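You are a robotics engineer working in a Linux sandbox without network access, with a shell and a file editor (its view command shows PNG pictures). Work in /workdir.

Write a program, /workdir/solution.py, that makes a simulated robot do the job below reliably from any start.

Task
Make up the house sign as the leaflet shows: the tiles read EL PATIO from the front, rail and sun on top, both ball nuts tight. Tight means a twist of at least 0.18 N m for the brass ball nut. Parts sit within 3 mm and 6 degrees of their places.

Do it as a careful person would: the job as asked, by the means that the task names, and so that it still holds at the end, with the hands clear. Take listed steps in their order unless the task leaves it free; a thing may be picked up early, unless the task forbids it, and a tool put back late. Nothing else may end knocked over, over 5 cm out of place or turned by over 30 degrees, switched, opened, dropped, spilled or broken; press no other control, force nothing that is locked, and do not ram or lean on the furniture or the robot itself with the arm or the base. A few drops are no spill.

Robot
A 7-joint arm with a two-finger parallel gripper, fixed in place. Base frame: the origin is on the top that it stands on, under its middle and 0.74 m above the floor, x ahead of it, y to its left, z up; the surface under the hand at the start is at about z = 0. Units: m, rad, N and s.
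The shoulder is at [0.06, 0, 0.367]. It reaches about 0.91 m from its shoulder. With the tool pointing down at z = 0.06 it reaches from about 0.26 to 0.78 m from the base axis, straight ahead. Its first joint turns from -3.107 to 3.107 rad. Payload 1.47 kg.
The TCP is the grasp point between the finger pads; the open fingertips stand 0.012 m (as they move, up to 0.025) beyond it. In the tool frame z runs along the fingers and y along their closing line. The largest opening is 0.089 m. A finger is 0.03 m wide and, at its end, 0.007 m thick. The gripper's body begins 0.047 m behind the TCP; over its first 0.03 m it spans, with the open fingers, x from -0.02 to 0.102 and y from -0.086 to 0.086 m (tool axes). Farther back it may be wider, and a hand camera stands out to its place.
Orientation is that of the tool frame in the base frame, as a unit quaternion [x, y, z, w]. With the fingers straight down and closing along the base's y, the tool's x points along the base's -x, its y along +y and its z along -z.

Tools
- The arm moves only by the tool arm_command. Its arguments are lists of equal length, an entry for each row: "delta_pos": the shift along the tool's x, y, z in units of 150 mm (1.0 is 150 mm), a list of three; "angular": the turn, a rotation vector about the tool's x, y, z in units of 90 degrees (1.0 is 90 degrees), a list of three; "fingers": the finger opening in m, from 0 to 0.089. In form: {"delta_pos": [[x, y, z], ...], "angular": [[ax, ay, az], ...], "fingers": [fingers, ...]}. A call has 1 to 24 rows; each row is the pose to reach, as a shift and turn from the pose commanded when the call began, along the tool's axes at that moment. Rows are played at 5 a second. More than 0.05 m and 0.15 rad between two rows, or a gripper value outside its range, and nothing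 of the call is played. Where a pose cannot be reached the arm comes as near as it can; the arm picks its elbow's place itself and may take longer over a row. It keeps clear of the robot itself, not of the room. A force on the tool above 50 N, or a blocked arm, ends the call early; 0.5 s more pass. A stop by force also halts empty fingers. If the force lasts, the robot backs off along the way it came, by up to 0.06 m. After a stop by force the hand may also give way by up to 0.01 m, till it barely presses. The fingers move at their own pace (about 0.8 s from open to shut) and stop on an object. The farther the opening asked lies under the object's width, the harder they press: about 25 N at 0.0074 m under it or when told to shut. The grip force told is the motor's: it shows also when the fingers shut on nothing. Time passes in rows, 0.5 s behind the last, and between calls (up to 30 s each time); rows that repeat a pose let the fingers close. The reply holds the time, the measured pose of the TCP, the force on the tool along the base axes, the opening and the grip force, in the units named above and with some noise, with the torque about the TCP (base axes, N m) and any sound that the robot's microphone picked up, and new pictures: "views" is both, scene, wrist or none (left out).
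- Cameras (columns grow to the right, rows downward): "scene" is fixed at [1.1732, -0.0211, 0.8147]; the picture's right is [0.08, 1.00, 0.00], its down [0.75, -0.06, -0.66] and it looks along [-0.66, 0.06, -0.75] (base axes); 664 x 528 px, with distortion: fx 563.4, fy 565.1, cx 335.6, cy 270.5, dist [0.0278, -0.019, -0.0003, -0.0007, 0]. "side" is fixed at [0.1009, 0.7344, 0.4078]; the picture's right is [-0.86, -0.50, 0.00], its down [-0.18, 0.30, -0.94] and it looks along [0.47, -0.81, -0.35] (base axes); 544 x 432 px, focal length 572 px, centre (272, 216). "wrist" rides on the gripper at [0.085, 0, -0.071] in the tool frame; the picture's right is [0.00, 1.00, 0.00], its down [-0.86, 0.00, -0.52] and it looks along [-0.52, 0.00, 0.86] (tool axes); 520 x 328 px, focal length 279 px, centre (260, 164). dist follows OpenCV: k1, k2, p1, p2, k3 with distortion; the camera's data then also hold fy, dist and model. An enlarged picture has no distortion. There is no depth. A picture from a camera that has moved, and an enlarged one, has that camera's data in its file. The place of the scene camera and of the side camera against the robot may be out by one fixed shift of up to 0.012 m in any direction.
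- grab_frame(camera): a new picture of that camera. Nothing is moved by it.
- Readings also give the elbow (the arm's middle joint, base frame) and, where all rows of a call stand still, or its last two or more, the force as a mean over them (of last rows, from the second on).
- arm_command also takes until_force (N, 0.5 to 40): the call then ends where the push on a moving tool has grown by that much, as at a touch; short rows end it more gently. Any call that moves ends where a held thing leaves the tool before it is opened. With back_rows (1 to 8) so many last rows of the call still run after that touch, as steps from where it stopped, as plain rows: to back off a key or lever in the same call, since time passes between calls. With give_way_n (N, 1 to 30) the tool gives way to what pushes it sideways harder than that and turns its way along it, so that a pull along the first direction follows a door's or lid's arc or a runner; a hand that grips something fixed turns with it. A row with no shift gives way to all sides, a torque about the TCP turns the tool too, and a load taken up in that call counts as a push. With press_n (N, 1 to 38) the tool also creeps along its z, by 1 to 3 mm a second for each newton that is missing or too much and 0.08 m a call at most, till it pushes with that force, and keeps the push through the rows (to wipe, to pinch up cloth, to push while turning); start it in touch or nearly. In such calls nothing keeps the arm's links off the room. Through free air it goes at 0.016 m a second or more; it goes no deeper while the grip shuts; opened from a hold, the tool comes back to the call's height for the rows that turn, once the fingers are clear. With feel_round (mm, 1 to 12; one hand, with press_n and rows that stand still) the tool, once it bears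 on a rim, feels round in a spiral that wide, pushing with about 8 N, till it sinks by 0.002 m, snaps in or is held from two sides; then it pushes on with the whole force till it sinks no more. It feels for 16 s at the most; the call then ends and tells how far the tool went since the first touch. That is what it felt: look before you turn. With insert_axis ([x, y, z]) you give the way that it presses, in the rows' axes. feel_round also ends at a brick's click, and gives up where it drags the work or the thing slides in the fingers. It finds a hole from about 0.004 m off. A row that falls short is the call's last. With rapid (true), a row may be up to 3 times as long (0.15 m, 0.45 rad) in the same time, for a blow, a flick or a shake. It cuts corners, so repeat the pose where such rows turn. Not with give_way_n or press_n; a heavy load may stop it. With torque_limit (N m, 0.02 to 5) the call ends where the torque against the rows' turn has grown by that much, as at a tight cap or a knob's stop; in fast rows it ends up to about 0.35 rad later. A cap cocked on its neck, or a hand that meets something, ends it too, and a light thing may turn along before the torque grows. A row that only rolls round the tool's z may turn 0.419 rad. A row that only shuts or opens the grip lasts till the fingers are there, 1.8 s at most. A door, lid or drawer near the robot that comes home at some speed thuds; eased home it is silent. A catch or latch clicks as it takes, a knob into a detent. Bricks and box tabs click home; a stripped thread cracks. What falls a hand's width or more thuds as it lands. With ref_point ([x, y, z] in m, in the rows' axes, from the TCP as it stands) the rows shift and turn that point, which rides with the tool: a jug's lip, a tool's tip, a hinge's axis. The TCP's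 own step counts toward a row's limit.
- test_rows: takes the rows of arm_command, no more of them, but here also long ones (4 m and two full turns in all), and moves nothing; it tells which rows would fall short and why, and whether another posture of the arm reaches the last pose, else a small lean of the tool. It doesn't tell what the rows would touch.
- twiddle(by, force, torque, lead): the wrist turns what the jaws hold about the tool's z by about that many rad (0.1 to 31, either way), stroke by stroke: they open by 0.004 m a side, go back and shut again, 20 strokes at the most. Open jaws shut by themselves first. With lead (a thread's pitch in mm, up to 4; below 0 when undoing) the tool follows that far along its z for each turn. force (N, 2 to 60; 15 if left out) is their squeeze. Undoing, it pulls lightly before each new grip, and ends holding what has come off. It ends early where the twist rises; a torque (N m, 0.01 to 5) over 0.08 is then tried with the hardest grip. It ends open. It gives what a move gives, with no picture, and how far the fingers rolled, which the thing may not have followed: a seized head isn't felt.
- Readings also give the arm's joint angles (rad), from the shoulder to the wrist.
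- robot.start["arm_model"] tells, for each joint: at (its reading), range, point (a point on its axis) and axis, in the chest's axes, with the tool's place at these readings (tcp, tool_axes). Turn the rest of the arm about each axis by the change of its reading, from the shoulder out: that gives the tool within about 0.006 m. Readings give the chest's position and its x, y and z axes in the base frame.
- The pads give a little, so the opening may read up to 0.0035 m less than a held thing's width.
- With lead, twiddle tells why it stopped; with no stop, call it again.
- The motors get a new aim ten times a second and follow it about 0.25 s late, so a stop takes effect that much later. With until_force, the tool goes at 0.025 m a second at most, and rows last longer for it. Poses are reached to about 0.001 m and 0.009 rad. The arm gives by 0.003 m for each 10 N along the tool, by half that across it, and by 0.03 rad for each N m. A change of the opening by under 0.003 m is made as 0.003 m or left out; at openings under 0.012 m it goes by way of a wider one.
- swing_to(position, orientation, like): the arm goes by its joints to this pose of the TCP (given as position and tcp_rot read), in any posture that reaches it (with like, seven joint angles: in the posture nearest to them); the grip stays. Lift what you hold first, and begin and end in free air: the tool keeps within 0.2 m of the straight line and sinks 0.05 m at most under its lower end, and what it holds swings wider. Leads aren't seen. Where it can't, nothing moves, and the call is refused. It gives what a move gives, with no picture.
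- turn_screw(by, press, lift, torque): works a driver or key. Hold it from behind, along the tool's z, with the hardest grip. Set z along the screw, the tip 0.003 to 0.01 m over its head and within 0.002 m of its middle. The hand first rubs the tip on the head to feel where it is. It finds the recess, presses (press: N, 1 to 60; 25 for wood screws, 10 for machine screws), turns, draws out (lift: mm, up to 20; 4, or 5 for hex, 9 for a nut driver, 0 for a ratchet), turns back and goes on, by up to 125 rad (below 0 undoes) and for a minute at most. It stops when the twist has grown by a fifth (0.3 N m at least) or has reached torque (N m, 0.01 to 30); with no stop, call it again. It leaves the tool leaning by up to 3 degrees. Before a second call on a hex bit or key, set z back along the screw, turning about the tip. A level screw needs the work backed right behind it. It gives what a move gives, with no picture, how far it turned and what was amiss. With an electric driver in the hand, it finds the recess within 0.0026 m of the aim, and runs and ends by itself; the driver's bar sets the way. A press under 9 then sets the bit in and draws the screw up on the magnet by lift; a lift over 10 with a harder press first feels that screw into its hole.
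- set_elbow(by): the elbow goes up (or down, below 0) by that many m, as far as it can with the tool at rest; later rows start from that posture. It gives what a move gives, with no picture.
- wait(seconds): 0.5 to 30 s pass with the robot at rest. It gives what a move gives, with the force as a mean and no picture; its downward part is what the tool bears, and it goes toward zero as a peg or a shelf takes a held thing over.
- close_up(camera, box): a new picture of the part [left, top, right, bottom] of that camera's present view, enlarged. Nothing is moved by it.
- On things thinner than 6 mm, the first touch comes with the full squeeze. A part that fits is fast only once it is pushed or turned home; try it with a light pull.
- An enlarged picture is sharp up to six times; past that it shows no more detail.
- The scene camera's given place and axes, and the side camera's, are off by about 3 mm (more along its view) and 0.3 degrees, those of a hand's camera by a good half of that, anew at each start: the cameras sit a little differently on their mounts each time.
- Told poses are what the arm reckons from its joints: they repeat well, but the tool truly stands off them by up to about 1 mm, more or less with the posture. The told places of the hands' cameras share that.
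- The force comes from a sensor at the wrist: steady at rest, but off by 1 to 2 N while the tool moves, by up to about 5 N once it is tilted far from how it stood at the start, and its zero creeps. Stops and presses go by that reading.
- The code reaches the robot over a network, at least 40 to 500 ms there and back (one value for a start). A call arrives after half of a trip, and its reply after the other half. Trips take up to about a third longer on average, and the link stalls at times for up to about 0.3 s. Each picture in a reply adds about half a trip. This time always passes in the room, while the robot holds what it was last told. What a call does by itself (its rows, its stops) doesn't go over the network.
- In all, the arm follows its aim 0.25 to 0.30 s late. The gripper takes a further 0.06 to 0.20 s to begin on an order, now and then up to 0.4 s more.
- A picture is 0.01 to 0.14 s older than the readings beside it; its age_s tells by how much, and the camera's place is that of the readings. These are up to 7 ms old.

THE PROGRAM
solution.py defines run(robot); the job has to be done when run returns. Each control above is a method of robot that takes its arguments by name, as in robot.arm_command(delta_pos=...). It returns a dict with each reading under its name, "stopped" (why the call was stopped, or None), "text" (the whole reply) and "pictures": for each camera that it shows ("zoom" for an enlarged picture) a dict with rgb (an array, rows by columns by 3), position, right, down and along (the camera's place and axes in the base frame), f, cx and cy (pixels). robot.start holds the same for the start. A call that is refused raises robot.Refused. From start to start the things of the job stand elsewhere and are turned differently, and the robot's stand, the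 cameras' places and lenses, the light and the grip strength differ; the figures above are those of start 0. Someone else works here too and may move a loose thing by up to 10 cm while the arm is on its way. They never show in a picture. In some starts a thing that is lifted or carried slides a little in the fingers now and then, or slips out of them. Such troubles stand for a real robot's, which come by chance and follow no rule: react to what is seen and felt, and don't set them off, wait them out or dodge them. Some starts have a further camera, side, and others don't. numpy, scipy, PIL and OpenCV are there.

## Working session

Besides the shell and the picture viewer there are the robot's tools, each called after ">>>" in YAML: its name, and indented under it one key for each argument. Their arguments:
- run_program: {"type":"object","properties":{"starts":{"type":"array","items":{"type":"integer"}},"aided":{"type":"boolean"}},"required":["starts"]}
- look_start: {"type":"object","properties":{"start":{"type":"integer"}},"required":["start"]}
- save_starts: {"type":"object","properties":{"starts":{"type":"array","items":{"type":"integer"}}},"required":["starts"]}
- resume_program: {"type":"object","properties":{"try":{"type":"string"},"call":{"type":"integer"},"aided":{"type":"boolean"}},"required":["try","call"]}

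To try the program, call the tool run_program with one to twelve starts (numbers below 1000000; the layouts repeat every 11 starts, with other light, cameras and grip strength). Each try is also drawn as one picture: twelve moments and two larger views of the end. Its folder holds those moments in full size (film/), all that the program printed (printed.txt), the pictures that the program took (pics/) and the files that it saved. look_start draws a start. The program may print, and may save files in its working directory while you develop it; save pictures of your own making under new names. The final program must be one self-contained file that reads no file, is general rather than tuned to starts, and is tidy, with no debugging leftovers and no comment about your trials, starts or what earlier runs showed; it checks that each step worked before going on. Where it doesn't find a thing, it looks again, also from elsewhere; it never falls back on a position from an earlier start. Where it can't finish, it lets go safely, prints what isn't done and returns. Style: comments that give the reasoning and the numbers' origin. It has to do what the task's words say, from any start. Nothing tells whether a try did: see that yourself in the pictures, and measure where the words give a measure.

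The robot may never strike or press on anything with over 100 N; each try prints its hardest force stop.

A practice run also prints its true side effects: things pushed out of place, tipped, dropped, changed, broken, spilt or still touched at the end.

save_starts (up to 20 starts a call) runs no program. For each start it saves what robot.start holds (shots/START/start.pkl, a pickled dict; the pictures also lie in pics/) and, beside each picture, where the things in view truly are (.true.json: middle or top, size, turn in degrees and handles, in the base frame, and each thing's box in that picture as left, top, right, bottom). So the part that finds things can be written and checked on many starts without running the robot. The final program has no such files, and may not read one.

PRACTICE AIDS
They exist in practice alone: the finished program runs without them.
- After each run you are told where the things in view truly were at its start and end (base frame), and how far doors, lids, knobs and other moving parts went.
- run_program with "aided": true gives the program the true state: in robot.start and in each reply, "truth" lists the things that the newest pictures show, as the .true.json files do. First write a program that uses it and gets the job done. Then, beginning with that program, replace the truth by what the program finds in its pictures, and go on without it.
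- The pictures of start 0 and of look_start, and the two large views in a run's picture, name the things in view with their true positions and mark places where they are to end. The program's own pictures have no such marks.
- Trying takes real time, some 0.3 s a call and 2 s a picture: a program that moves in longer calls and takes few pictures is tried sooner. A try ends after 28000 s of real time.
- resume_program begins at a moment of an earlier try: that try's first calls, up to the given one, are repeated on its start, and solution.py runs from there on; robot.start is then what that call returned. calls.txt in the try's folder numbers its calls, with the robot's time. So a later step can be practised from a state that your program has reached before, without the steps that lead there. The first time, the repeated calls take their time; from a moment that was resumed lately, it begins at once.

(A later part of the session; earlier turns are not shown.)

```bash
cd /workdir && ls && wc -l src/*
```

```text
build.py
cstat.py
dev.py
ed.py
kd.py
kin.py
lg.sh
m_all.py
m_frame.py
m_orth.py
mont.py
off.py
pics
runs
shots
solution.py
src
start0
t_ag.py
t_cal.py
t_hand.py
t_hand2.py
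t_held.py
t_leaf.py
t_leaf2.py
t_nut.py
t_nut2.py
t_p1.py
t_p2.py
t_p3.py
t_screw.py
t_screw2.py
t_search.py
t_st.py
t_st2.py
t_v1.py
x_rest.py
xlib.py
   88 src/a_head.py
  170 src/b_shapes.py
   21 src/b_shapes0.py
   89 src/c_search.py
  228 src/c_vision.py
  140 src/d_arm.py
   37 src/e_reading.py
  240 src/f_bench.py
  279 src/g_job.py
   73 src/z_dev.py
 1365 total
```

```bash
cd /workdir && cat src/a_head.py src/b_shapes.py
```

```text
"""Make up the house sign: ten tiles, the top rail, two ball nuts and the sun.

The hand camera finds every part by fitting the outline of a simple solid model to
its pictures. Each part is looked at again just before it is gripped, measured once
more in the fingers, and set down by touch. Lengths are in m, angles in rad.
"""
from collections import namedtuple
from functools import lru_cache
from itertools import product

import cv2
import numpy as np
from scipy.optimize import linear_sum_assignment
from scipy.spatial.transform import Rotation

UP = np.array([0.0, 0.0, 1.0])
DEG = np.pi / 180


class Trouble(Exception):
    """A step did not work; the text says which."""


# --------------------------------------------------------------------------------------
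# Poses, as 4 x 4 matrices
# --------------------------------------------------------------------------------------

def shift(x=0.0, y=0.0, z=0.0):
    pose = np.eye(4)
    pose[:3, 3] = x, y, z
    return pose


def turn(x=0.0, y=0.0, z=0.0):
    """The turn by a rotation vector."""
    pose = np.eye(4)
    pose[:3, :3] = cv2.Rodrigues(np.array([x, y, z], float))[0]
    return pose


def inverse(pose):
    back = np.eye(4)
    back[:3, :3] = pose[:3, :3].T
    back[:3, 3] = -pose[:3, :3].T @ pose[:3, 3]
    return back


def carry(pose, points):
    return np.asarray(points, float) @ pose[:3, :3].T + pose[:3, 3]


def rotation_vector(pose):
    return Rotation.from_matrix(pose[:3, :3]).as_rotvec()


def heading(pose):
    return np.arctan2(pose[1, 0], pose[0, 0])


def wrapped(angle):
    return (angle + np.pi) % (2 * np.pi) - np.pi


def on_table(x, y, yaw=0.0):
    return shift(x, y) @ turn(z=yaw)


def raised(pose, height):
    return shift(z=height) @ pose


def pointing_down(yaw, lean=0.0):
    """The tool with its x (the camera's side) toward yaw; a lean swings the fingers that way."""
    return turn(z=yaw) @ turn(x=np.pi) @ turn(y=lean)


def between(first, last, share):
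    pose = first @ turn(*share * rotation_vector(inverse(first) @ last))
    pose[:3, 3] = first[:3, 3] + share * (last[:3, 3] - first[:3, 3])
    return pose


def gap(first, last):
    """Distance and angle between two poses."""
    step = inverse(first) @ last
    return np.linalg.norm(step[:3, 3]), np.linalg.norm(rotation_vector(step))


# --------------------------------------------------------------------------------------
# Shapes. A solid is the convex hull of its vertices; a shape is a list of solids about the
# middle of the thing's underside, x along the lettering and y toward the back.
# The sizes were measured on enlarged pictures of the parts.
# --------------------------------------------------------------------------------------

def box(x, y, z):
    """Corners of a box; each argument is a range, or half a width about zero."""
    ranges = [(-side, side) if np.isscalar(side) else sorted(side) for side in (x, y, z)]
    return np.array(np.meshgrid(*ranges, indexing="ij"), float).reshape(3, -1).T


def about(middle, half):
    return middle - half, middle + half


def cylinder(radius, z, x=0.0):
    angles = np.arange(32) * np.pi / 16
    return np.array([[x + radius * np.cos(a), radius * np.sin(a), height]
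                     for height in z for a in angles])


def ball(radius, z):
    heights = np.linspace(-1, 1, 500)
    angles = np.arange(500) * 2.39996          # the golden angle spreads the points evenly
    rings = np.sqrt(1 - heights ** 2)
    return radius * np.column_stack([rings * np.cos(angles), rings * np.sin(angles), heights]) + z * UP


def placed(pose, solids):
    return [carry(pose, solid) for solid in solids]


TILE_WIDTH, TILE_THICKNESS, TILE_HEIGHT = 0.035, 0.008, 0.075
TILE = [box(TILE_WIDTH / 2, TILE_THICKNESS / 2, (0, TILE_HEIGHT))]
TILE_TOP = [box(TILE_WIDTH / 2, TILE_THICKNESS / 2, about(TILE_HEIGHT, 0))]

POSTS = (-0.204, 0.204)
POST_TOP, STUD_TOP = 0.089, 0.122
POCKET_DEPTH = 0.014       # of the frame's pockets, the stands' slots and the sun's socket alike
POCKETS = [shift((place - 4.5) * 0.0382, 0, 0.022) for place in range(10)]
FRAME = [box(0.2118, 0.0096, (0.012, 0.022)), box(0.195, 0.0096, (0.022, 0.036))]
FRAME += [box(about(x, 0.0137), 0.0447, (0, 0.012)) for x in (-0.150, 0.150)]
FRAME += [box(about(x, 0.0068), 0.0068, (0.022, POST_TOP)) for x in POSTS]
FRAME += [cylinder(0.0028, (POST_TOP, 0.105), x) for x in POSTS]
SCREW_HEADS = [cylinder(0.004, (0.0125, 0.013), x) + [0, y, 0] for x in (-0.150, 0.150) for y in (-0.032, 0.032)]
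THREADS = [cylinder(0.003, (0.105, STUD_TOP), x) for x in POSTS]

SLOTS = [shift(x, -0.045, 0.012) for x in (-0.05, 0, 0.05)]
SLOTS += [shift(x, 0.045, 0.012) for x in (-0.025, 0.025)]
TILE_STAND = [box(0.0776, 0.0626, (0, 0.012)), box(0.074, about(-0.045, 0.0096), (0.012, 0.026)),
              box(0.049, about(0.045, 0.0096), (0.012, 0.026))]

RAIL_WIDTH, RAIL_HEIGHT = 0.022, 0.018
SOCKET = shift(z=RAIL_HEIGHT)
RAIL = [box(0.194, RAIL_WIDTH / 2, (0, RAIL_HEIGHT)), box(0.0145, 0.0076, (RAIL_HEIGHT, 0.032))]
RAIL += [cylinder(RAIL_WIDTH / 2, (0, RAIL_HEIGHT), x) for x in POSTS]

BALL_RADIUS, BALL_MIDDLE = 0.014, 0.029
NUT = [ball(BALL_RADIUS, BALL_MIDDLE), cylinder(0.0108, (0, 0.016))]
NUT_AS_SEEN = [ball(0.0133, BALL_MIDDLE), NUT[1]]      # the ball's rim mirrors the table

SUN_THICKNESS, SUN_MIDDLE = 0.006, 0.036
SUN_SLOT = shift(z=0.012)
SUN_STAND = [box(0.0294, 0.0248, (0, 0.012)), box(0.0166, 0.0096, (0.012, 0.026))]
SUN_RAY = np.vstack([box(0.0035, 0.0022, (0.014, 0.014)), box(0.001, 0.0022, (0.027, 0.027))])
SUN = [box(0.010, SUN_THICKNESS / 2, (0, 0.024)),
       carry(shift(z=SUN_MIDDLE) @ turn(x=np.pi / 2), cylinder(0.015, about(0, SUN_THICKNESS / 2)))]
SUN += [carry(shift(z=SUN_MIDDLE) @ turn(y=step * 30 * DEG), SUN_RAY) for step in range(-4, 5)]

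# The leaflet is a board that leans back on a prop; for clearance it is taken as stairs.
LEAFLET_FOOT, LEAFLET_TOP, LEAFLET_HEIGHT = -0.0965, 0.057, 0.265
LEAFLET_BOARD = [np.vstack([box(0.21, about(LEAFLET_FOOT, 0.001), (0, 0)),
                            box(0.21, about(LEAFLET_TOP, 0.001), (LEAFLET_HEIGHT, LEAFLET_HEIGHT))])]
LEAFLET = [box(0.215, (LEAFLET_FOOT + (LEAFLET_TOP - LEAFLET_FOOT) * step / 12, 0.1),
               (0, LEAFLET_HEIGHT * (step + 1) / 12)) for step in range(12)]

# The robot's own plinth, its foot, its column and the mast beside it, in the base frame.
PLINTH = [box((-0.16, 0.148), (-0.13, 0.21), (0.068, 0.10)), box(0.11, 0.11, (0, 0.07)),
          box(about(0.06, 0.062), 0.062, (0.10, 0.42)), box((-0.10, 0.02), (0.10, 0.20), (0.10, 0.9))]

FULLY_OPEN = 0.089


def finger_tip(opening):
    """How far the tips stand beyond the TCP: they swing on 55 mm links, from 12 to 25 mm."""
    return np.sqrt(0.055 ** 2 - (opening / 2 - 0.009) ** 2) - 0.030


def finger_shape(opening):
    """Pads, their backings, knuckles and links, in the tool frame."""
    half, tip = opening / 2, finger_tip(opening)
    parts = [box(0.015, (half, half + 0.0068), (tip - 0.040, tip)),
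             box(0.0078, (half + 0.0068, half + 0.0132), (tip - 0.040, tip - 0.007)),
             box(0.014, (half + 0.003, half + 0.022), (tip - 0.055, tip - 0.036)),
             box(0.014, (0.008, min(half + 0.05, 0.086)), (-0.075, tip - 0.054))]
    return parts + [part * [1, -1, 1] for part in parts]


# The gripper's body in three widths, the box on its back, the camera and its bracket.
HAND = [box(0.026, 0.053, (-0.085, -0.047)), box(0.034, 0.053, (-0.125, -0.085)),
        box(0.041, 0.058, (-0.19, -0.125)), box((-0.06, -0.03), 0.018, (-0.125, -0.075)),
        box((0.068, 0.108), 0.017, (-0.10, -0.056)), box((0.035, 0.08), 0.008, (-0.13, -0.085))]

AMPLE = 0.03       # wider gaps than this are not told apart


def spheres(shape, largest=0.012):
    """Rows of x, y, z and radius: spheres that fill the boxes round the solids, and their corners."""
    rows = []
    for solid in shape:
        low, high = solid.min(axis=0), solid.max(axis=0)
        rows.append(np.column_stack([box(*zip(low, high)), np.zeros(8)]))
        radius = min(largest, (high - low).min() / 2)
        counts = np.ceil((high - low - 2 * radius) / (1.3 * radius) - 1e-6).astype(int) + 1
        lines = map(np.linspace, low + radius, high - radius, counts)
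        rows.append(np.array(np.meshgrid(*lines, radius)).reshape(4, -1).T)
    return np.vstack(rows)


@lru_cache(maxsize=None)
def finger_spheres(opening):
    return spheres(finger_shape(opening))


class Thing:
    """Something on the table. One that sits in a holder, or in the hand, follows that holder."""

    def __init__(self, name, shape, place, holder=None):
        self.name, self.shape, self.spheres = name, shape, spheres(shape)
        self.seat(holder, place)
        low, high = (np.array([end(solid, axis=0) for solid in shape]) for end in (np.min, np.max))
        self.middles, self.halves = (low + high) / 2, (high - low) / 2
        self.bounds = low.min(axis=0), high.max(axis=0)

    def seat(self, holder, place):
        self.holder, self.place = holder, place

    @property
    def pose(self):
        return self.holder.pose @ self.place if self.holder else self.place

    @property
    def position(self):
        return self.pose[:3, 3]

    @property
    def solids(self):
        return placed(self.pose, self.shape)

    def clearance(self, balls):
        """The least gap between spheres and the boxes round the solids, up to AMPLE."""
        local, reach = carry(inverse(self.pose), balls[:, :3]), balls[:, 3:] + AMPLE
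        near = np.all((local > self.bounds[0] - reach) & (local < self.bounds[1] + reach), axis=1)
        beyond = np.abs(local[near, None] - self.middles) - self.halves
        gaps = np.linalg.norm(np.maximum(beyond, 0), axis=2) + np.minimum(beyond.max(axis=2), 0)
        return np.min(gaps - balls[near, 3:], initial=AMPLE)


def solids_of(things):
    return [solid for thing in things for solid in thing.solids]


def clearance(balls, things):
    """The least gap between spheres and the things or the table."""
    return min([np.min(balls[:, 2] - balls[:, 3])] + [thing.clearance(balls) for thing in things])


def moved_spheres(pose, balls):
    return np.column_stack([carry(pose, balls[:, :3]), balls[:, 3]])
```

```bash
cd /workdir && cat src/g_job.py
```

```text
# --------------------------------------------------------------------------------------
# Grips
# --------------------------------------------------------------------------------------

# The tool's pose on the part, the part's width there, and the opening for coming and going.
Grip = namedtuple("Grip", "pose width opening")
PAD_SPOT = 0.012       # from the fingertips to the spot of the pads that is put on the part
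HOVER = 0.11           # lifts a tile's foot from its slot over the other tiles


def pinch(height, yaw, lean, width, play, aside=0.0, spot=PAD_SPOT):
    """The grip that puts a spot of the pads on the part's upright axis, at that height."""
    pose = shift(z=height) @ pointing_down(yaw * DEG, lean * DEG) @ shift(-aside, 0, spot - finger_tip(width))
    return Grip(pose, width, width + 2 * play)


def leans(largest, step=5):
    """Least first; leaning toward the camera's side keeps the part in view and the camera high."""
    return sorted(range(-largest, largest + 1, step), key=lambda lean: max(lean, -3 * lean))


# Grips are listed best first. A tile is taken by its faces, which leaves room for its
# neighbours. At the edge of reach the hand leans far along the row, and has to grip
# higher to pass over the next tile.
FACE_GRIPS = [pinch(TILE_HEIGHT - depth, yaw, lean, TILE_THICKNESS, 0.009)
              for depth in (0.012, 0.006, 0.001) for lean in leans(55) for yaw in (180, 0)]
EDGE_GRIPS = [pinch(TILE_HEIGHT - 0.012, yaw, lean, TILE_WIDTH, 0.006) for lean in leans(45) for yaw in (90, -90)]
RAIL_GRIPS = [pinch(0.016, yaw, 0, RAIL_WIDTH, 0.010) for yaw in (180, 0)]
SUN_GRIPS = [pinch(SUN_MIDDLE + 0.002, yaw, lean, SUN_THICKNESS, 0.009)
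             for lean in leans(40, 10) for yaw in (180, 0)]
NUT_GRIPS = [pinch(BALL_MIDDLE, yaw, lean, 2 * BALL_RADIUS, 0.007, spot=0.016)
             for lean in leans(60, 10) for yaw in range(0, 360, 15)]


def grips_for(part):
    return {"rail": RAIL_GRIPS, "nut": NUT_GRIPS, "sun": SUN_GRIPS}.get(part.name, FACE_GRIPS + EDGE_GRIPS)


def backed_off(part, tool, distance):
    """Nuts are come at along the fingers, so also under an overhang; the rest from above."""
    return tool @ shift(z=-distance) if part.name == "nut" else raised(tool, distance)


# --------------------------------------------------------------------------------------
# The job
# --------------------------------------------------------------------------------------

# The leaflet's steps 2 to 4, pocket by pocket from the reader's left.
TILE_STEPS = [["lemon", "E", "L", "flower"], ["P", "A", "T"], ["I", "O", "lemon"]]


# Where a part goes: what holds it there, its place on that, and how deep it slides in.
Seat = namedtuple("Seat", "holder place depth")
HALF_TURN = turn(z=np.pi)
NUT_LEAD_IN = 0.008        # so far a nut drops over its stud before the thread takes

# Sideways offsets in mm, tried in turn when a part meets the rim; the chamfers catch about 2 mm.
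# They reach farthest along the pads, where a part can swing.
OFFSETS = [(0, 0), (3, 0), (-3, 0), (0, 2), (0, -2), (6, 0), (-6, 0), (3, 2), (-3, -2), (3, -2), (-3, 2),
           (9, 0), (-9, 0)]
HOME = 0.003           # a part this near to its seat has arrived
LONGEST_SLIDE = 0.012  # a slide longer than PAD_SPOT would end in a fall


class Job:
    def __init__(self, robot):
        self.hand = Hand(robot)
        self.bench = Bench(self.hand)

    def suits(self, part, grip, pose, margin):
        """Whether the hand can come to the part at that pose with that grip, and leave again."""
        joints = None
        for distance, opening, needed in [(0, grip.width, 0.001)] + [
                (distance, grip.opening, margin) for distance in (0, 0.015, 0.04, HOVER)]:
            tool = backed_off(part, pose @ grip.pose, distance)
            joints = self.hand.arm.solve(tool, joints)
            if joints is None or self.bench.room(tool, joints, opening, part) < needed:
                return False
        return True

    def plan(self, part, seats, grips=None):
        """The best grip that suits the part both where it is and in one of the seats, with that seat."""
        for margin, grip in product((0.004, 0.0012), grips or grips_for(part)):
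            if self.suits(part, grip, part.pose, margin):
                for seat in seats:
                    if self.suits(part, grip, seat.holder.pose @ seat.place, margin):
                        return grip, seat
        return None

    def look_closely(self, part, grip, needed):
        """Measure the part just before it is gripped; returns whether it was where expected."""
        hand, bench, base = self.hand, self.bench, part.holder or part
        hand.set_fingers(FULLY_OPEN)
        if part.name == "rail":        # only a view from the side shows both its ends
            view = bench.look_at(part.position, 0.33, facing(heading(part.pose) - np.pi / 2), 1.1)
        else:
            bench.travel(backed_off(part, part.pose @ grip.pose, HOVER))
            view = hand.look(base.position + 0.02 * UP, 1 if part.shape is TILE else 2.5)
        if not bench.refine(base, [view], 0.008, needed):
            return False
        if part.shape is TILE:         # it has some play in its slot
            pose, agreement = fit_on_table([view], TILE_TOP, part.pose, glowing, 0.003, turning=0.01)
            log("top", agreement, (inverse(part.pose) @ pose)[:2, 3] * 1000)  # dev
            if agreement < needed:
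                return False
            part.place = inverse(base.pose) @ pose
        return True

    def fetch(self, part, seats):
        hand, bench = self.hand, self.bench
        needed = 0.7
        for _ in range(5):
            plan = self.plan(part, seats) or self.make_room(part, seats)
            grip, seat = plan
            log("grip", part.name, rotation_vector(grip.pose), grip.pose[:3, 3], grip.width)  # dev
            before = part.pose
            if not self.look_closely(part, grip, needed):
                bench.find_again(part.holder or part)
                needed = 0.5
                continue
            if gap(before, part.pose)[0] > 0.005:
                continue
            tool = part.pose @ grip.pose
            hand.set_fingers(grip.opening)
            if part.name == "rail":
                bench.travel(backed_off(part, tool, HOVER))
            hand.move(backed_off(part, tool, HOVER))
            if not hand.move(tool, 0.01, until_force=6):
                slack = inverse(hand.pose) @ tool
                hand.set_fingers(0.0)
                if abs(hand.opening - grip.width) < 0.004:
                    part.seat(hand, shift(slack[0, 3], 0, slack[2, 3]) @ turn(y=rotation_vector(slack)[1])
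                              @ inverse(grip.pose))
                    keep("shut " + part.name, (hand.look(carry(hand.pose, [0, 0, 0.03]), 1.5), part.place))  # dev
                    self.check(hand.move(backed_off(part, tool, 0.02), 0.004), grip)
                    self.check(hand.move(backed_off(part, tool, HOVER), 0.02), grip)
                    return plan
                hand.set_fingers(grip.opening)
            hand.move(backed_off(part, tool, HOVER))
        raise Trouble(f"the {part.name} could not be gripped")

    def free_slots(self, tile):
        """The empty slots of the stands from which the tile could be taken by its faces."""
        return [Seat(stand, slot @ way, POCKET_DEPTH)
                for stand in self.bench.named("tile stand") for slot in SLOTS
                if all(gap(other.place, slot)[0] > 0.01 for other in self.bench.held_by(stand))
                and any(self.suits(tile, grip, stand.pose @ slot, 0.004) for grip in FACE_GRIPS[:20])
                for way in (np.eye(4), HALF_TURN)]

    def make_room(self, part, seats):
        """Where no grip suits, move the tile to another slot, or else its neighbours; returns a plan."""
        for _ in range(4 if part.shape is TILE else 0):
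            near = [tile for tile in self.bench.held_by(part.holder) if gap(tile.pose, part.pose)[0] < 0.06]
            for tile in sorted(near, key=lambda tile: tile is not part):
                slots = [slot for slot in self.free_slots(tile)
                         if gap(slot.holder.pose @ slot.place, part.pose)[0] > 0.06]
                if self.plan(tile, slots):
                    log("park", tile.name)  # dev
                    self.bring(tile, slots)
                    break
            plan = self.plan(part, seats)
            if plan:
                return plan
        raise Trouble(f"there is no way to grip the {part.name}")

    def check(self, stopped, grip):
        if stopped or abs(self.hand.opening - grip.width) > 0.004:
            raise Trouble(f"lost it {stopped} {self.hand.opening}")

    def feel_down(self, part, tool, goal, depth):
        """Lower the part until it stops, and return its height over the goal.

        The push is light until the part is past the chamfer, since a corner on the rim would
        turn it in the fingers. Between pushes the hand gives way to the side force.
        """
        hand, unloaded = self.hand, self.hand.force
        heights = [np.inf, (inverse(goal) @ part.pose)[2, 3]]
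        while heights[-2] - heights[-1] > 0.0003 and heights[-1] > HOME / 2:
            hand.move(raised(tool, -0.006), 0.001, until_force=4 if heights[-1] > depth - 0.002 else 9)
            heights.append((inverse(goal) @ part.pose)[2, 3])
            log("feel", part.name, (inverse(goal) @ part.pose)[:3, 3] * 1000, hand.force - unloaded)  # dev
            tool = shift(*(hand.force - unloaded)[:2] * 0.0002) @ tool
        return heights[-1]

    def insert(self, part, goal, depth):
        """Feel the part into its seat; returns whether it got there."""
        hand = self.hand

        def attempt(x, y, above):
            tool = goal @ inverse(part.place)
            along = np.cross(tool[:3, 1], UP)
            tool = shift(*(x * along + y * tool[:3, 1]) / 1000) @ tool
            hand.move(raised(hand.aim, max(tool[2, 3] + depth + above - hand.aim[2, 3], 0)), 0.005)
            hand.move(raised(tool, depth + above), 0.01, until_force=4)
            log("attempt", x, y)  # dev
            return self.feel_down(part, tool, goal, depth)

        if attempt(0, 0, LONGEST_SLIDE) < HOME:
            return True
        # It may have slid in the fingers. A touch on the flat of the rim tells how far.
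        slid = attempt(0, 6.5, LONGEST_SLIDE + 0.003) - depth
        log("slid", slid * 1000)  # dev
        part.place = inverse(hand.pose) @ raised(part.pose, -slid)
        return any(attempt(x, y, 0.004) < HOME for x, y in OFFSETS)

    def put(self, part, grip, seat):
        hand, bench = self.hand, self.bench
        goal = seat.holder.pose @ seat.place
        tool = goal @ inverse(part.place)
        bench.travel(raised(tool, HOVER))
        self.check(None, grip)
        if seat.holder.name == "tile stand":
            if not bench.refine(seat.holder, [hand.look()], 0.008, 0.5):
                raise Trouble("stand moved")
            goal = seat.holder.pose @ seat.place
        keep("held " + part.name, (hand.look(carry(hand.pose, [0, 0, 0.03]), 1.5), part.place))  # dev
        if part.shape is TILE:      # pass the neighbours on the side that has more room
            aside = max((goal @ shift(x) @ inverse(part.place) for x in (0, -0.0025, 0.0025, -0.006, 0.006)),
                        key=lambda pose: bench.room(raised(pose, 0.04), hand.joints, grip.width))
            hand.move(raised(aside, HOVER))
            hand.move(raised(aside, seat.depth + LONGEST_SLIDE), 0.01, until_force=4)
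        if not self.insert(part, goal, seat.depth):
            raise Trouble(f"the {part.name} does not go into its place")
        tool = hand.aim
        hand.set_fingers(grip.opening)
        part.seat(seat.holder, seat.place)
        hand.move(backed_off(part, tool, 0.05))

    def bring(self, part, seats):
        self.put(part, *self.fetch(part, seats))

    def tighten(self, nut):
        hand, bench = self.hand, self.bench
        grip, _ = self.plan(nut, [Seat(nut.holder, nut.place, 0)])
        tool = nut.pose @ grip.pose
        bench.travel(raised(tool, 0.05))
        hand.move(tool, 0.01, until_force=6)
        tight = 0
        for _ in range(8):
            reply = hand.note(hand.robot.twiddle(by=31.0, lead=1.0, torque=0.25))
            hand.aim = hand.pose
            log("twiddled", (inverse(tool) @ hand.pose)[:3, 3] * 1000)  # dev
            tight += "twist" in (reply["stopped"] or "")
            if tight == 2:
                break
        hand.set_fingers(grip.opening)
        nut.place = shift(nut.place[0, 3], 0, POST_TOP + RAIL_HEIGHT)
        hand.move(raised(hand.aim, 0.06))
        keep("tight", (hand.look(nut.position, 2), nut.pose))  # dev

    def make_sign(self):
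        bench = self.bench
        wanted = sum(TILE_STEPS, [])
        bench.survey()
        bench.calibrate()
        bench.read_tiles(wanted)
        (frame,), (rail,), (sun,) = bench.named("frame"), bench.named("rail"), bench.named("sun")
        pockets = iter(POCKETS)
        for step in TILE_STEPS:
            moves = []
            for motif, pocket in zip(step, pockets):
                tile = min((tile for tile in bench.named(motif + " tile") if tile.holder is not frame),
                           key=lambda tile: gap(tile.pose, frame.pose @ pocket)[0])
                moves.append((tile, [Seat(frame, pocket, POCKET_DEPTH)]))
            # A tile that can only be taken by its edges goes in before its neighbours.
            for tile, seats in sorted(moves, key=lambda move: self.plan(*move, FACE_GRIPS) is not None):
                self.bring(tile, seats)
        self.bring(rail, [Seat(frame, shift(z=POST_TOP), STUD_TOP - POST_TOP)])
        for x in POSTS:
            stud = shift(x, 0, STUD_TOP - NUT_LEAD_IN)
            nut = min((nut for nut in bench.named("nut") if nut.holder is None),
                      key=lambda nut: gap(nut.pose, frame.pose @ stud)[0])
            self.bring(nut, [Seat(frame, stud @ turn(z=yaw * DEG), NUT_LEAD_IN) for yaw in range(0, 360, 30)])
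            self.tighten(nut)
        self.bring(sun, [Seat(rail, SOCKET, POCKET_DEPTH), Seat(rail, SOCKET @ HALF_TURN, POCKET_DEPTH)])


def run(robot):
    Job(robot).make_sign()
```

```bash
cd /workdir && cat src/d_arm.py src/f_bench.py
```

```text
# --------------------------------------------------------------------------------------
# The arm
# --------------------------------------------------------------------------------------

def pose_from(position, axes):
    pose = shift(*position)
    pose[:3, :3] = Rotation.from_matrix(np.column_stack(axes)).as_matrix()
    return pose


def camera_pose(picture):
    return pose_from(picture["position"], [picture["right"], picture["down"], picture["along"]])


class Kinematics:
    """The robot's model of its arm, used to tell beforehand what it reaches and where it passes."""

    def __init__(self, start):
        model, chest = start["arm_model"], np.array(start["chest position"])
        self.reference = np.array(model["at"])
        self.lowest, self.highest = np.array(model["range"]).T + [[0.12], [-0.12]]
        self.lowest[3] = 0.65          # the elbow is straight at 0.4, and the tool sluggish near that
        self.points = np.array(model["point"]) + chest
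        self.axes = np.array(model["axis"]) / np.linalg.norm(model["axis"], axis=1)[:, None]
        self.tool = pose_from(model["tcp"] + chest, model["tool_axes"])

    def forward(self, joints):
        """The tool's pose, and a point and the axis of each joint."""
        pose, points, axes = np.eye(4), [], []
        for point, axis, angle in zip(self.points, self.axes, joints - self.reference):
            points.append(carry(pose, point))
            axes.append(pose[:3, :3] @ axis)
            step = turn(*axis * angle)
            step[:3, 3] = point - step[:3, :3] @ point
            pose = pose @ step
        return pose @ self.tool, np.array(points), np.array(axes)

    def azimuth(self, point):
        return np.arctan2(*(point - self.points[0])[1::-1])

    def solve(self, goal, joints=None):
        """Joints for a tool pose, with the elbow on top; None where it is out of reach."""
        if joints is None:
            azimuth = self.azimuth(carry(goal, [0, 0, -0.25]))      # of the wrist
            joints = np.array([azimuth, 0.4, 0, 1.8, 0, 1.0, wrapped(azimuth - heading(goal))])
        for _ in range(40):        # damped Newton steps; a radian counts as 0.3 m
            pose, points, axes = self.forward(joints)
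            miss = np.append(goal[:3, 3] - pose[:3, 3], 0.3 * rotation_vector(goal @ inverse(pose)))
            slope = np.vstack([np.cross(axes, pose[:3, 3] - points).T, 0.3 * axes.T])
            back = slope.T @ np.linalg.inv(slope @ slope.T + 1e-4 * np.eye(6))
            step = back @ miss - (np.eye(7) - back @ slope)[2] * 0.5 * joints[2]
            before = joints
            joints = np.clip(joints + step * 0.3 / max(0.3, np.abs(step).max()), self.lowest, self.highest)
            if np.abs(joints - before).max() < 5e-4:
                break
        return joints if np.linalg.norm(miss) < 0.0008 else None

    def limb_spheres(self, joints):
        """Generous spheres round the wrist and the forearm."""
        _, points, axes = self.forward(joints)
        middles = [points[5] - back * axes[4] for back in np.arange(0, 0.35, 0.04)]
        middles += [points[6] - back * axes[6] for back in (0.04, 0.08)]
        return np.column_stack([middles, np.full(len(middles), 0.065)])


class Hand:
    """Moves the tool and the fingers, and takes pictures with the hand camera."""

    def __init__(self, robot):
        self.robot = robot
        self.arm = Kinematics(robot.start)
        self.note(robot.start)
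        self.aim, self.fingers = self.pose, min(self.opening, FULLY_OPEN)
        self.picture = robot.start["pictures"]["wrist"]
        self.mount = inverse(self.arm.tool) @ camera_pose(self.picture)
        self.correction = np.eye(4)

    def note(self, reply):
        self.pose = pose_from(reply["position"], Rotation.from_quat(reply["tcp_rot"]).as_matrix().T)
        self.joints, self.opening = np.array(reply["joint angles"]), reply["opening"]
        self.force, self.torque = np.array(reply["force"]), np.array(reply["ft_torque"])
        return reply

    def rows(self, poses, **options):
        """Play poses along a line as rows; returns why the call was stopped, or None.

        Rows count from the pose last commanded, which is not told and so is tracked here.
        After a touch it lies on the line, as far on as the tool got.
        """
        steps = [inverse(self.aim) @ pose for pose in poses]
        reply = self.note(self.robot.arm_command(
            delta_pos=[(step[:3, 3] / 0.15).tolist() for step in steps],
            angular=[(rotation_vector(step) / (90 * DEG)).tolist() for step in steps],
            fingers=[float(self.fingers)] * len(steps), **options))
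        line, made = steps[-1][:3, 3], (inverse(self.aim) @ self.pose)[:3, 3]
        share = made @ line / (line @ line + 1e-12) if reply["stopped"] else 1.0
        self.aim = between(self.aim, poses[-1], share)
        if gap(self.aim, self.pose)[0] > 0.003:
            self.aim = self.pose
        return reply["stopped"]

    def move(self, goal, step=0.03, **options):
        """Go straight to a pose in rows of that length; returns why it was stopped, or None."""
        distance, angle = gap(self.aim, goal)
        count = int(np.ceil(max(distance / step, angle / 0.1) - 1e-6))
        poses = [between(self.aim, goal, share) for share in np.linspace(0, 1, count + 1)[1:]]
        for first in range(0, count, 24):
            stopped = self.rows(poses[first:first + 24], **options)
            if stopped:
                return stopped
        return None

    def swing(self, goal, joints):
        reply = self.robot.swing_to(position=goal[:3, 3].tolist(), like=joints.tolist(),
                                    orientation=Rotation.from_matrix(goal[:3, :3]).as_quat().tolist())
        self.note(reply)
        self.aim = self.pose if reply["stopped"] else goal
        return reply["stopped"]

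    def set_fingers(self, opening):
        self.fingers = opening
        self.rows([self.aim] * 2)

    def rest(self):
        self.note(self.robot.wait(seconds=0.5))

    def look(self, point=None, zoom=1):
        """A picture, enlarged round a point if asked."""
        self.rest()
        if zoom == 1:
            picture = self.robot.grab_frame(camera="wrist")["pictures"]["wrist"]
        else:
            size = np.array(self.picture["rgb"].shape[1::-1])
            local = carry(inverse(self.pose @ self.mount), point)
            half = size / 2 / zoom
            middle = np.clip(size / 2 + self.picture["f"] * local[:2] / local[2], half, size - half)
            box = np.append(middle - half, middle + half).tolist()
            picture = self.robot.close_up(camera="wrist", box=box)["pictures"]["zoom"]
        told = camera_pose(picture)
        return View(picture, told, self.correction, told @ inverse(self.mount), self.opening)
# --------------------------------------------------------------------------------------
# The bench: what stands where, and how the hand gets about among it
# --------------------------------------------------------------------------------------

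# How each kind of thing is looked for: its shape, the solids whose outline is fitted and
# their material, its plan, the turn after which it looks the same, and how many there are.
Kind = namedtuple("Kind", "shape outline material plan period count")
KINDS = {
    "leaflet": Kind(LEAFLET, LEAFLET_BOARD, paper, LEAFLET_PLAN, 360, 1),
    "frame": Kind(FRAME + THREADS, FRAME, sombre, FRAME_PLAN, 180, 1),
    "rail": Kind(RAIL, RAIL, sombre, RAIL_PLAN, 180, 1),
    "tile stand": Kind(TILE_STAND, TILE_STAND, ruddy, TILE_STAND_PLAN, 360, 2),
    "sun stand": Kind(SUN_STAND, SUN_STAND, ruddy, SUN_PLAN, 180, 1),
    "nut": Kind(NUT, NUT_AS_SEEN, golden, NUT_PLAN, 1, 2),
}
LEAST_SCORE = 0.6          # true finds score over 0.7, look-alikes under 0.5
WORKPLACE = (0.08, 0.98), (-0.70, 0.55)

# Survey stops: distance and azimuth from the first joint, and lean. The second round looks
# from between the stops of the first. Their height clears the leaflet by 0.1 m.
SURVEY_ROUNDS = [[(0.36, 45, 22), (0.38, 8, 22), (0.40, -30, 22), (0.64, -38, 31), (0.66, -8, 31),
                  (0.52, 20, 22)],
                 [(0.48, 62, 10), (0.30, 25, 10), (0.30, -12, 10), (0.50, -55, 10), (0.62, -22, 10),
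                  (0.62, 4, 10)]]
SURVEY_HEIGHT = 0.39

ORIENTATIONS = [pointing_down(yaw * DEG, lean * DEG) @ turn(x=roll * DEG) for yaw in range(0, 360, 15)
                for lean in range(-30, 46, 15) for roll in range(-30, 31, 15)]
HAND_SPHERES = spheres(HAND) + [0, 0, 0, 0.003]      # its measures are rougher than the fingers'


def facing(yaw):
    """A liking for orientations: upright above all, and with the camera's side toward yaw."""
    return lambda orientation: np.cos(heading(orientation) - yaw) - 12 * orientation[2, 2]


def turned_toward(pose, yaw):
    """Of a pose and its half turn, the one that heads more nearly that way."""
    return pose if np.cos(heading(pose) - yaw) > 0 else pose @ turn(z=np.pi)


class Bench:
    def __init__(self, hand):
        self.hand, self.arm = hand, hand.arm
        self.things = [Thing("plinth", PLINTH, np.eye(4))]

    def named(self, name):
        return [thing for thing in self.things if thing.name == name]

    def held_by(self, holder):
        return [thing for thing in self.things if thing.holder is holder]

    def besides(self, *things):
        return [thing for thing in self.things if thing not in things]

    # Getting about

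    def room(self, tool, joints, opening, *ignored):
        """The clearance of the hand, the arm and whatever the hand holds."""
        load = self.held_by(self.hand)
        balls = [HAND_SPHERES, finger_spheres(round(opening, 3))]
        balls += [moved_spheres(thing.place, thing.spheres) for thing in load]
        balls = np.vstack([moved_spheres(tool, np.vstack(balls)), self.arm.limb_spheres(joints)])
        return clearance(balls, self.besides(*load, *ignored))

    def room_at(self, joints):
        return self.room(self.arm.forward(joints)[0], joints, self.hand.opening)

    def is_clear(self, first, last, needed):
        """Whether the way between two postures, straight in the joints, has that much room."""
        count = int(np.abs(last - first).max() / 0.05) + 2
        return all(self.room_at(joints) > needed for joints in np.linspace(first, last, count))

    def ways_up(self, pose, joints):
        """Heights and postures straight above a pose, as far up as the way is clear."""
        needed = min(0.02, self.room_at(joints)) - 0.004
        ways = [(0.0, joints)]
        for rise in np.arange(0.04, 0.3, 0.04):
            higher = self.arm.solve(raised(pose, rise), ways[-1][1])
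            if higher is None or not self.is_clear(ways[-1][1], higher, needed):
                break
            ways.append((rise, higher))
        return ways

    def travel(self, goal):
        """Rise as far as need be, swing over and come down on the goal.

        Swinging by the joints also keeps the elbow on top, where the clearances assume it.
        """
        hand, start, final = self.hand, self.hand.aim, self.arm.solve(goal)
        if final is None:
            raise Trouble("a pose is out of reach")
        ways = sorted(product(self.ways_up(start, hand.joints), self.ways_up(goal, final)),
                      key=lambda way: way[0][0] + way[1][0])
        for needed, ((up, first), (down, last)) in product((0.02, 0.008), ways):
            if self.is_clear(first, last, needed):
                log("travel", up, down, needed, goal[:3, 3], final)  # dev
                stopped = hand.move(raised(start, up)) or hand.swing(raised(goal, down), last) or hand.move(goal)
                if stopped:
                    raise Trouble(f"the arm was stopped on its way ({stopped})")
                return
        raise Trouble("there is no clear way for the arm")

    def look_at(self, point, distance, liking, zoom=1):
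        """A picture of a point, from the best-liked orientation that is within reach and clear."""
        for orientation in sorted(ORIENTATIONS, key=liking, reverse=True):
            pose = shift(*point - carry(orientation @ self.hand.mount, distance * UP)) @ orientation
            joints = self.arm.solve(pose)
            if joints is not None and self.room_at(joints) > 0.025:
                self.travel(pose)
                return self.hand.look(point, zoom)
        raise Trouble("there is no place to look from")

    # Finding things

    def survey(self):
        """Look over the table and find everything; where something is missing, look again."""
        hand, views = self.hand, []
        hand.move(raised(hand.aim, SURVEY_HEIGHT - hand.aim[2, 3]))
        for stops in SURVEY_ROUNDS:
            for radius, azimuth, lean in stops:
                pose = on_table(*self.arm.points[0, :2], azimuth * DEG) @ shift(radius, 0, SURVEY_HEIGHT)
                pose = pose @ pointing_down(0, lean * DEG)
                if hand.swing(pose, self.arm.solve(pose)):
                    raise Trouble("the arm was stopped while it looked round")
                views.append(hand.look())
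            missing = self.find_all(views)
            if not missing:
                return
        raise Trouble(f"found no {missing}")

    def find_all(self, views):
        """Find the things from the largest down; returns the name of one that is missing."""
        del self.things[1:]
        known = PLINTH[:1]
        for name, kind in KINDS.items():
            yaws = np.arange(0, kind.period, 3) * DEG
            for _ in range(kind.count):
                score, pose = search(views, kind.plan, WORKPLACE, yaws, known)
                log("found", name, score, pose[:2, 3], heading(pose) / DEG)  # dev
                if score < LEAST_SCORE:
                    return name
                thing = Thing(name, kind.shape, pose)
                self.things.append(thing)
                if name == "tile stand":
                    self.things += [Thing("tile", TILE, slot, thing) for slot in SLOTS]
                if name == "sun stand":
                    self.things.append(Thing("sun", SUN, SUN_SLOT, thing))
                self.refine(thing, views, 0.06 if name == "leaflet" else 0.012)
                known = known + placed(thing.pose, kind.outline) + solids_of(self.held_by(thing))
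        # The front of the sign is the side that the leaflet and the tiles face.
        front = np.angle(sum(np.exp(1j * heading(thing.pose))
                             for thing in self.named("leaflet") + self.named("tile stand")))
        for thing in self.named("frame") + self.named("rail") + self.named("sun stand"):
            thing.place = turned_toward(thing.place, front)
        return None

    def find_again(self, thing):
        """Find a thing that has been moved, looking from one side after another."""
        kind, point, views = KINDS[thing.name], thing.position, []
        plan = EMPTY_STAND_PLAN if thing.name == "tile stand" else kind.plan
        region = [about(middle, 0.14) for middle in point[:2]]
        for angle in (0, 70, -70):
            views.append(self.look_at(point, 0.40, facing(self.arm.azimuth(point) + angle * DEG)))
            score, pose = search(views, plan, region, np.arange(0, min(kind.period, 180), 3) * DEG,
                                 self.blockers(thing, *self.held_by(thing)))
            log("again", thing.name, score, pose[:2, 3], heading(pose) / DEG)  # dev
            keep("again " + thing.name, views[-1:])  # dev
            if score > LEAST_SCORE:
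                thing.place = turned_toward(pose, heading(thing.pose))
                self.refine(thing, views, 0.012)
                return
        raise Trouble(f"the {thing.name} is gone")

    def blockers(self, *things):
        """The solids that may hide, or lie behind, the outline of these things."""
        others = self.besides(self.things[0], *things)
        return PLINTH[:1] + [solid for thing in others for solid in placed(
            thing.pose, LEAFLET_BOARD if thing.name == "leaflet" else thing.shape)]

    def refine(self, thing, views, reach, needed=0.0):
        """Fit a thing that stands on the table to the views; returns whether it agrees that well."""
        kind = KINDS[thing.name]
        pose, agreement = fit_on_table(views, kind.outline, thing.pose, kind.material, reach, self.blockers(thing))
        log("refine", thing.name, agreement, pose[:3, 3], heading(pose) / DEG)  # dev
        if agreement >= needed:
            thing.place = pose
        return agreement >= needed

    def calibrate(self):
        """Find the frame closely, and with it how the camera sits on its mount.

        Seen with the hand turned three ways, the camera's error moves the frame three ways,
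        so the two can be told apart.
        """
        frame, = self.named("frame")
        views = []
        for end, turns in ((0.17, (-100, 0, 100)), (-0.17, (100, 0, -100))):
            point = carry(frame.pose, [end, 0, 0.03])
            views += [self.look_at(point, 0.27, facing(self.arm.azimuth(point) + angle * DEG), 2)
                      for angle in turns]

        def correction(values):
            return shift(*values[3:6]) @ turn(*values[6:])

        # The outline brings the model near; the bright screw heads then give the sharper fix.
        for shape, material in ((FRAME, sombre), (SCREW_HEADS, steel)):
            values, agreement = fit_outline(
                views, lambda values, _: placed(frame.pose @ on_table(*values[:3]), shape),
                [0.005, 0.005, 0.02] + [0.002] * 3 + [0.004] * 3, material, 0.006, self.blockers(frame),
                lambda values, view: view.told @ correction(values))
            log("calibrate", agreement, values * 1000)  # dev
            if agreement < 0.5:
                raise Trouble("the frame could not be measured")
            frame.place = frame.pose @ on_table(*values[:3])
        self.hand.correction = correction(values)

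    def read_tiles(self, wanted):
        """Name the tiles by their motifs, sharing out the wanted ones as they fit best."""
        tiles = self.named("tile")
        scores = np.zeros((len(tiles), len(wanted)))
        for distance in (0.27, 0.22, 0.32):
            for stand in self.named("tile stand"):
                def frontal(orientation):
                    along = (orientation @ self.hand.mount)[:3, 2]
                    return min(along @ stand.pose[:3, 1], 0.55) - 0.3 * orientation[2, 2]

                view = self.look_at(stand.position + 0.05 * UP, distance, frontal, distance / 0.15)
                self.refine(stand, [view], 0.008)
                for tile in self.held_by(stand):
                    face = face_of(view, tile)
                    keep("face", face)  # dev
                    scores[tiles.index(tile)] = [likeness(face, motif) for motif in wanted]
            rows, columns = linear_sum_assignment(scores, maximize=True)
            log("read", [wanted[column] for column in columns], scores[rows, columns], "\n", scores.round(2))  # dev
            if scores[rows, columns].min() > 0.5:
                for row, column in zip(rows, columns):
                    tiles[row].name = wanted[column] + " tile"
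                return
        raise Trouble("the tiles could not be read")
```

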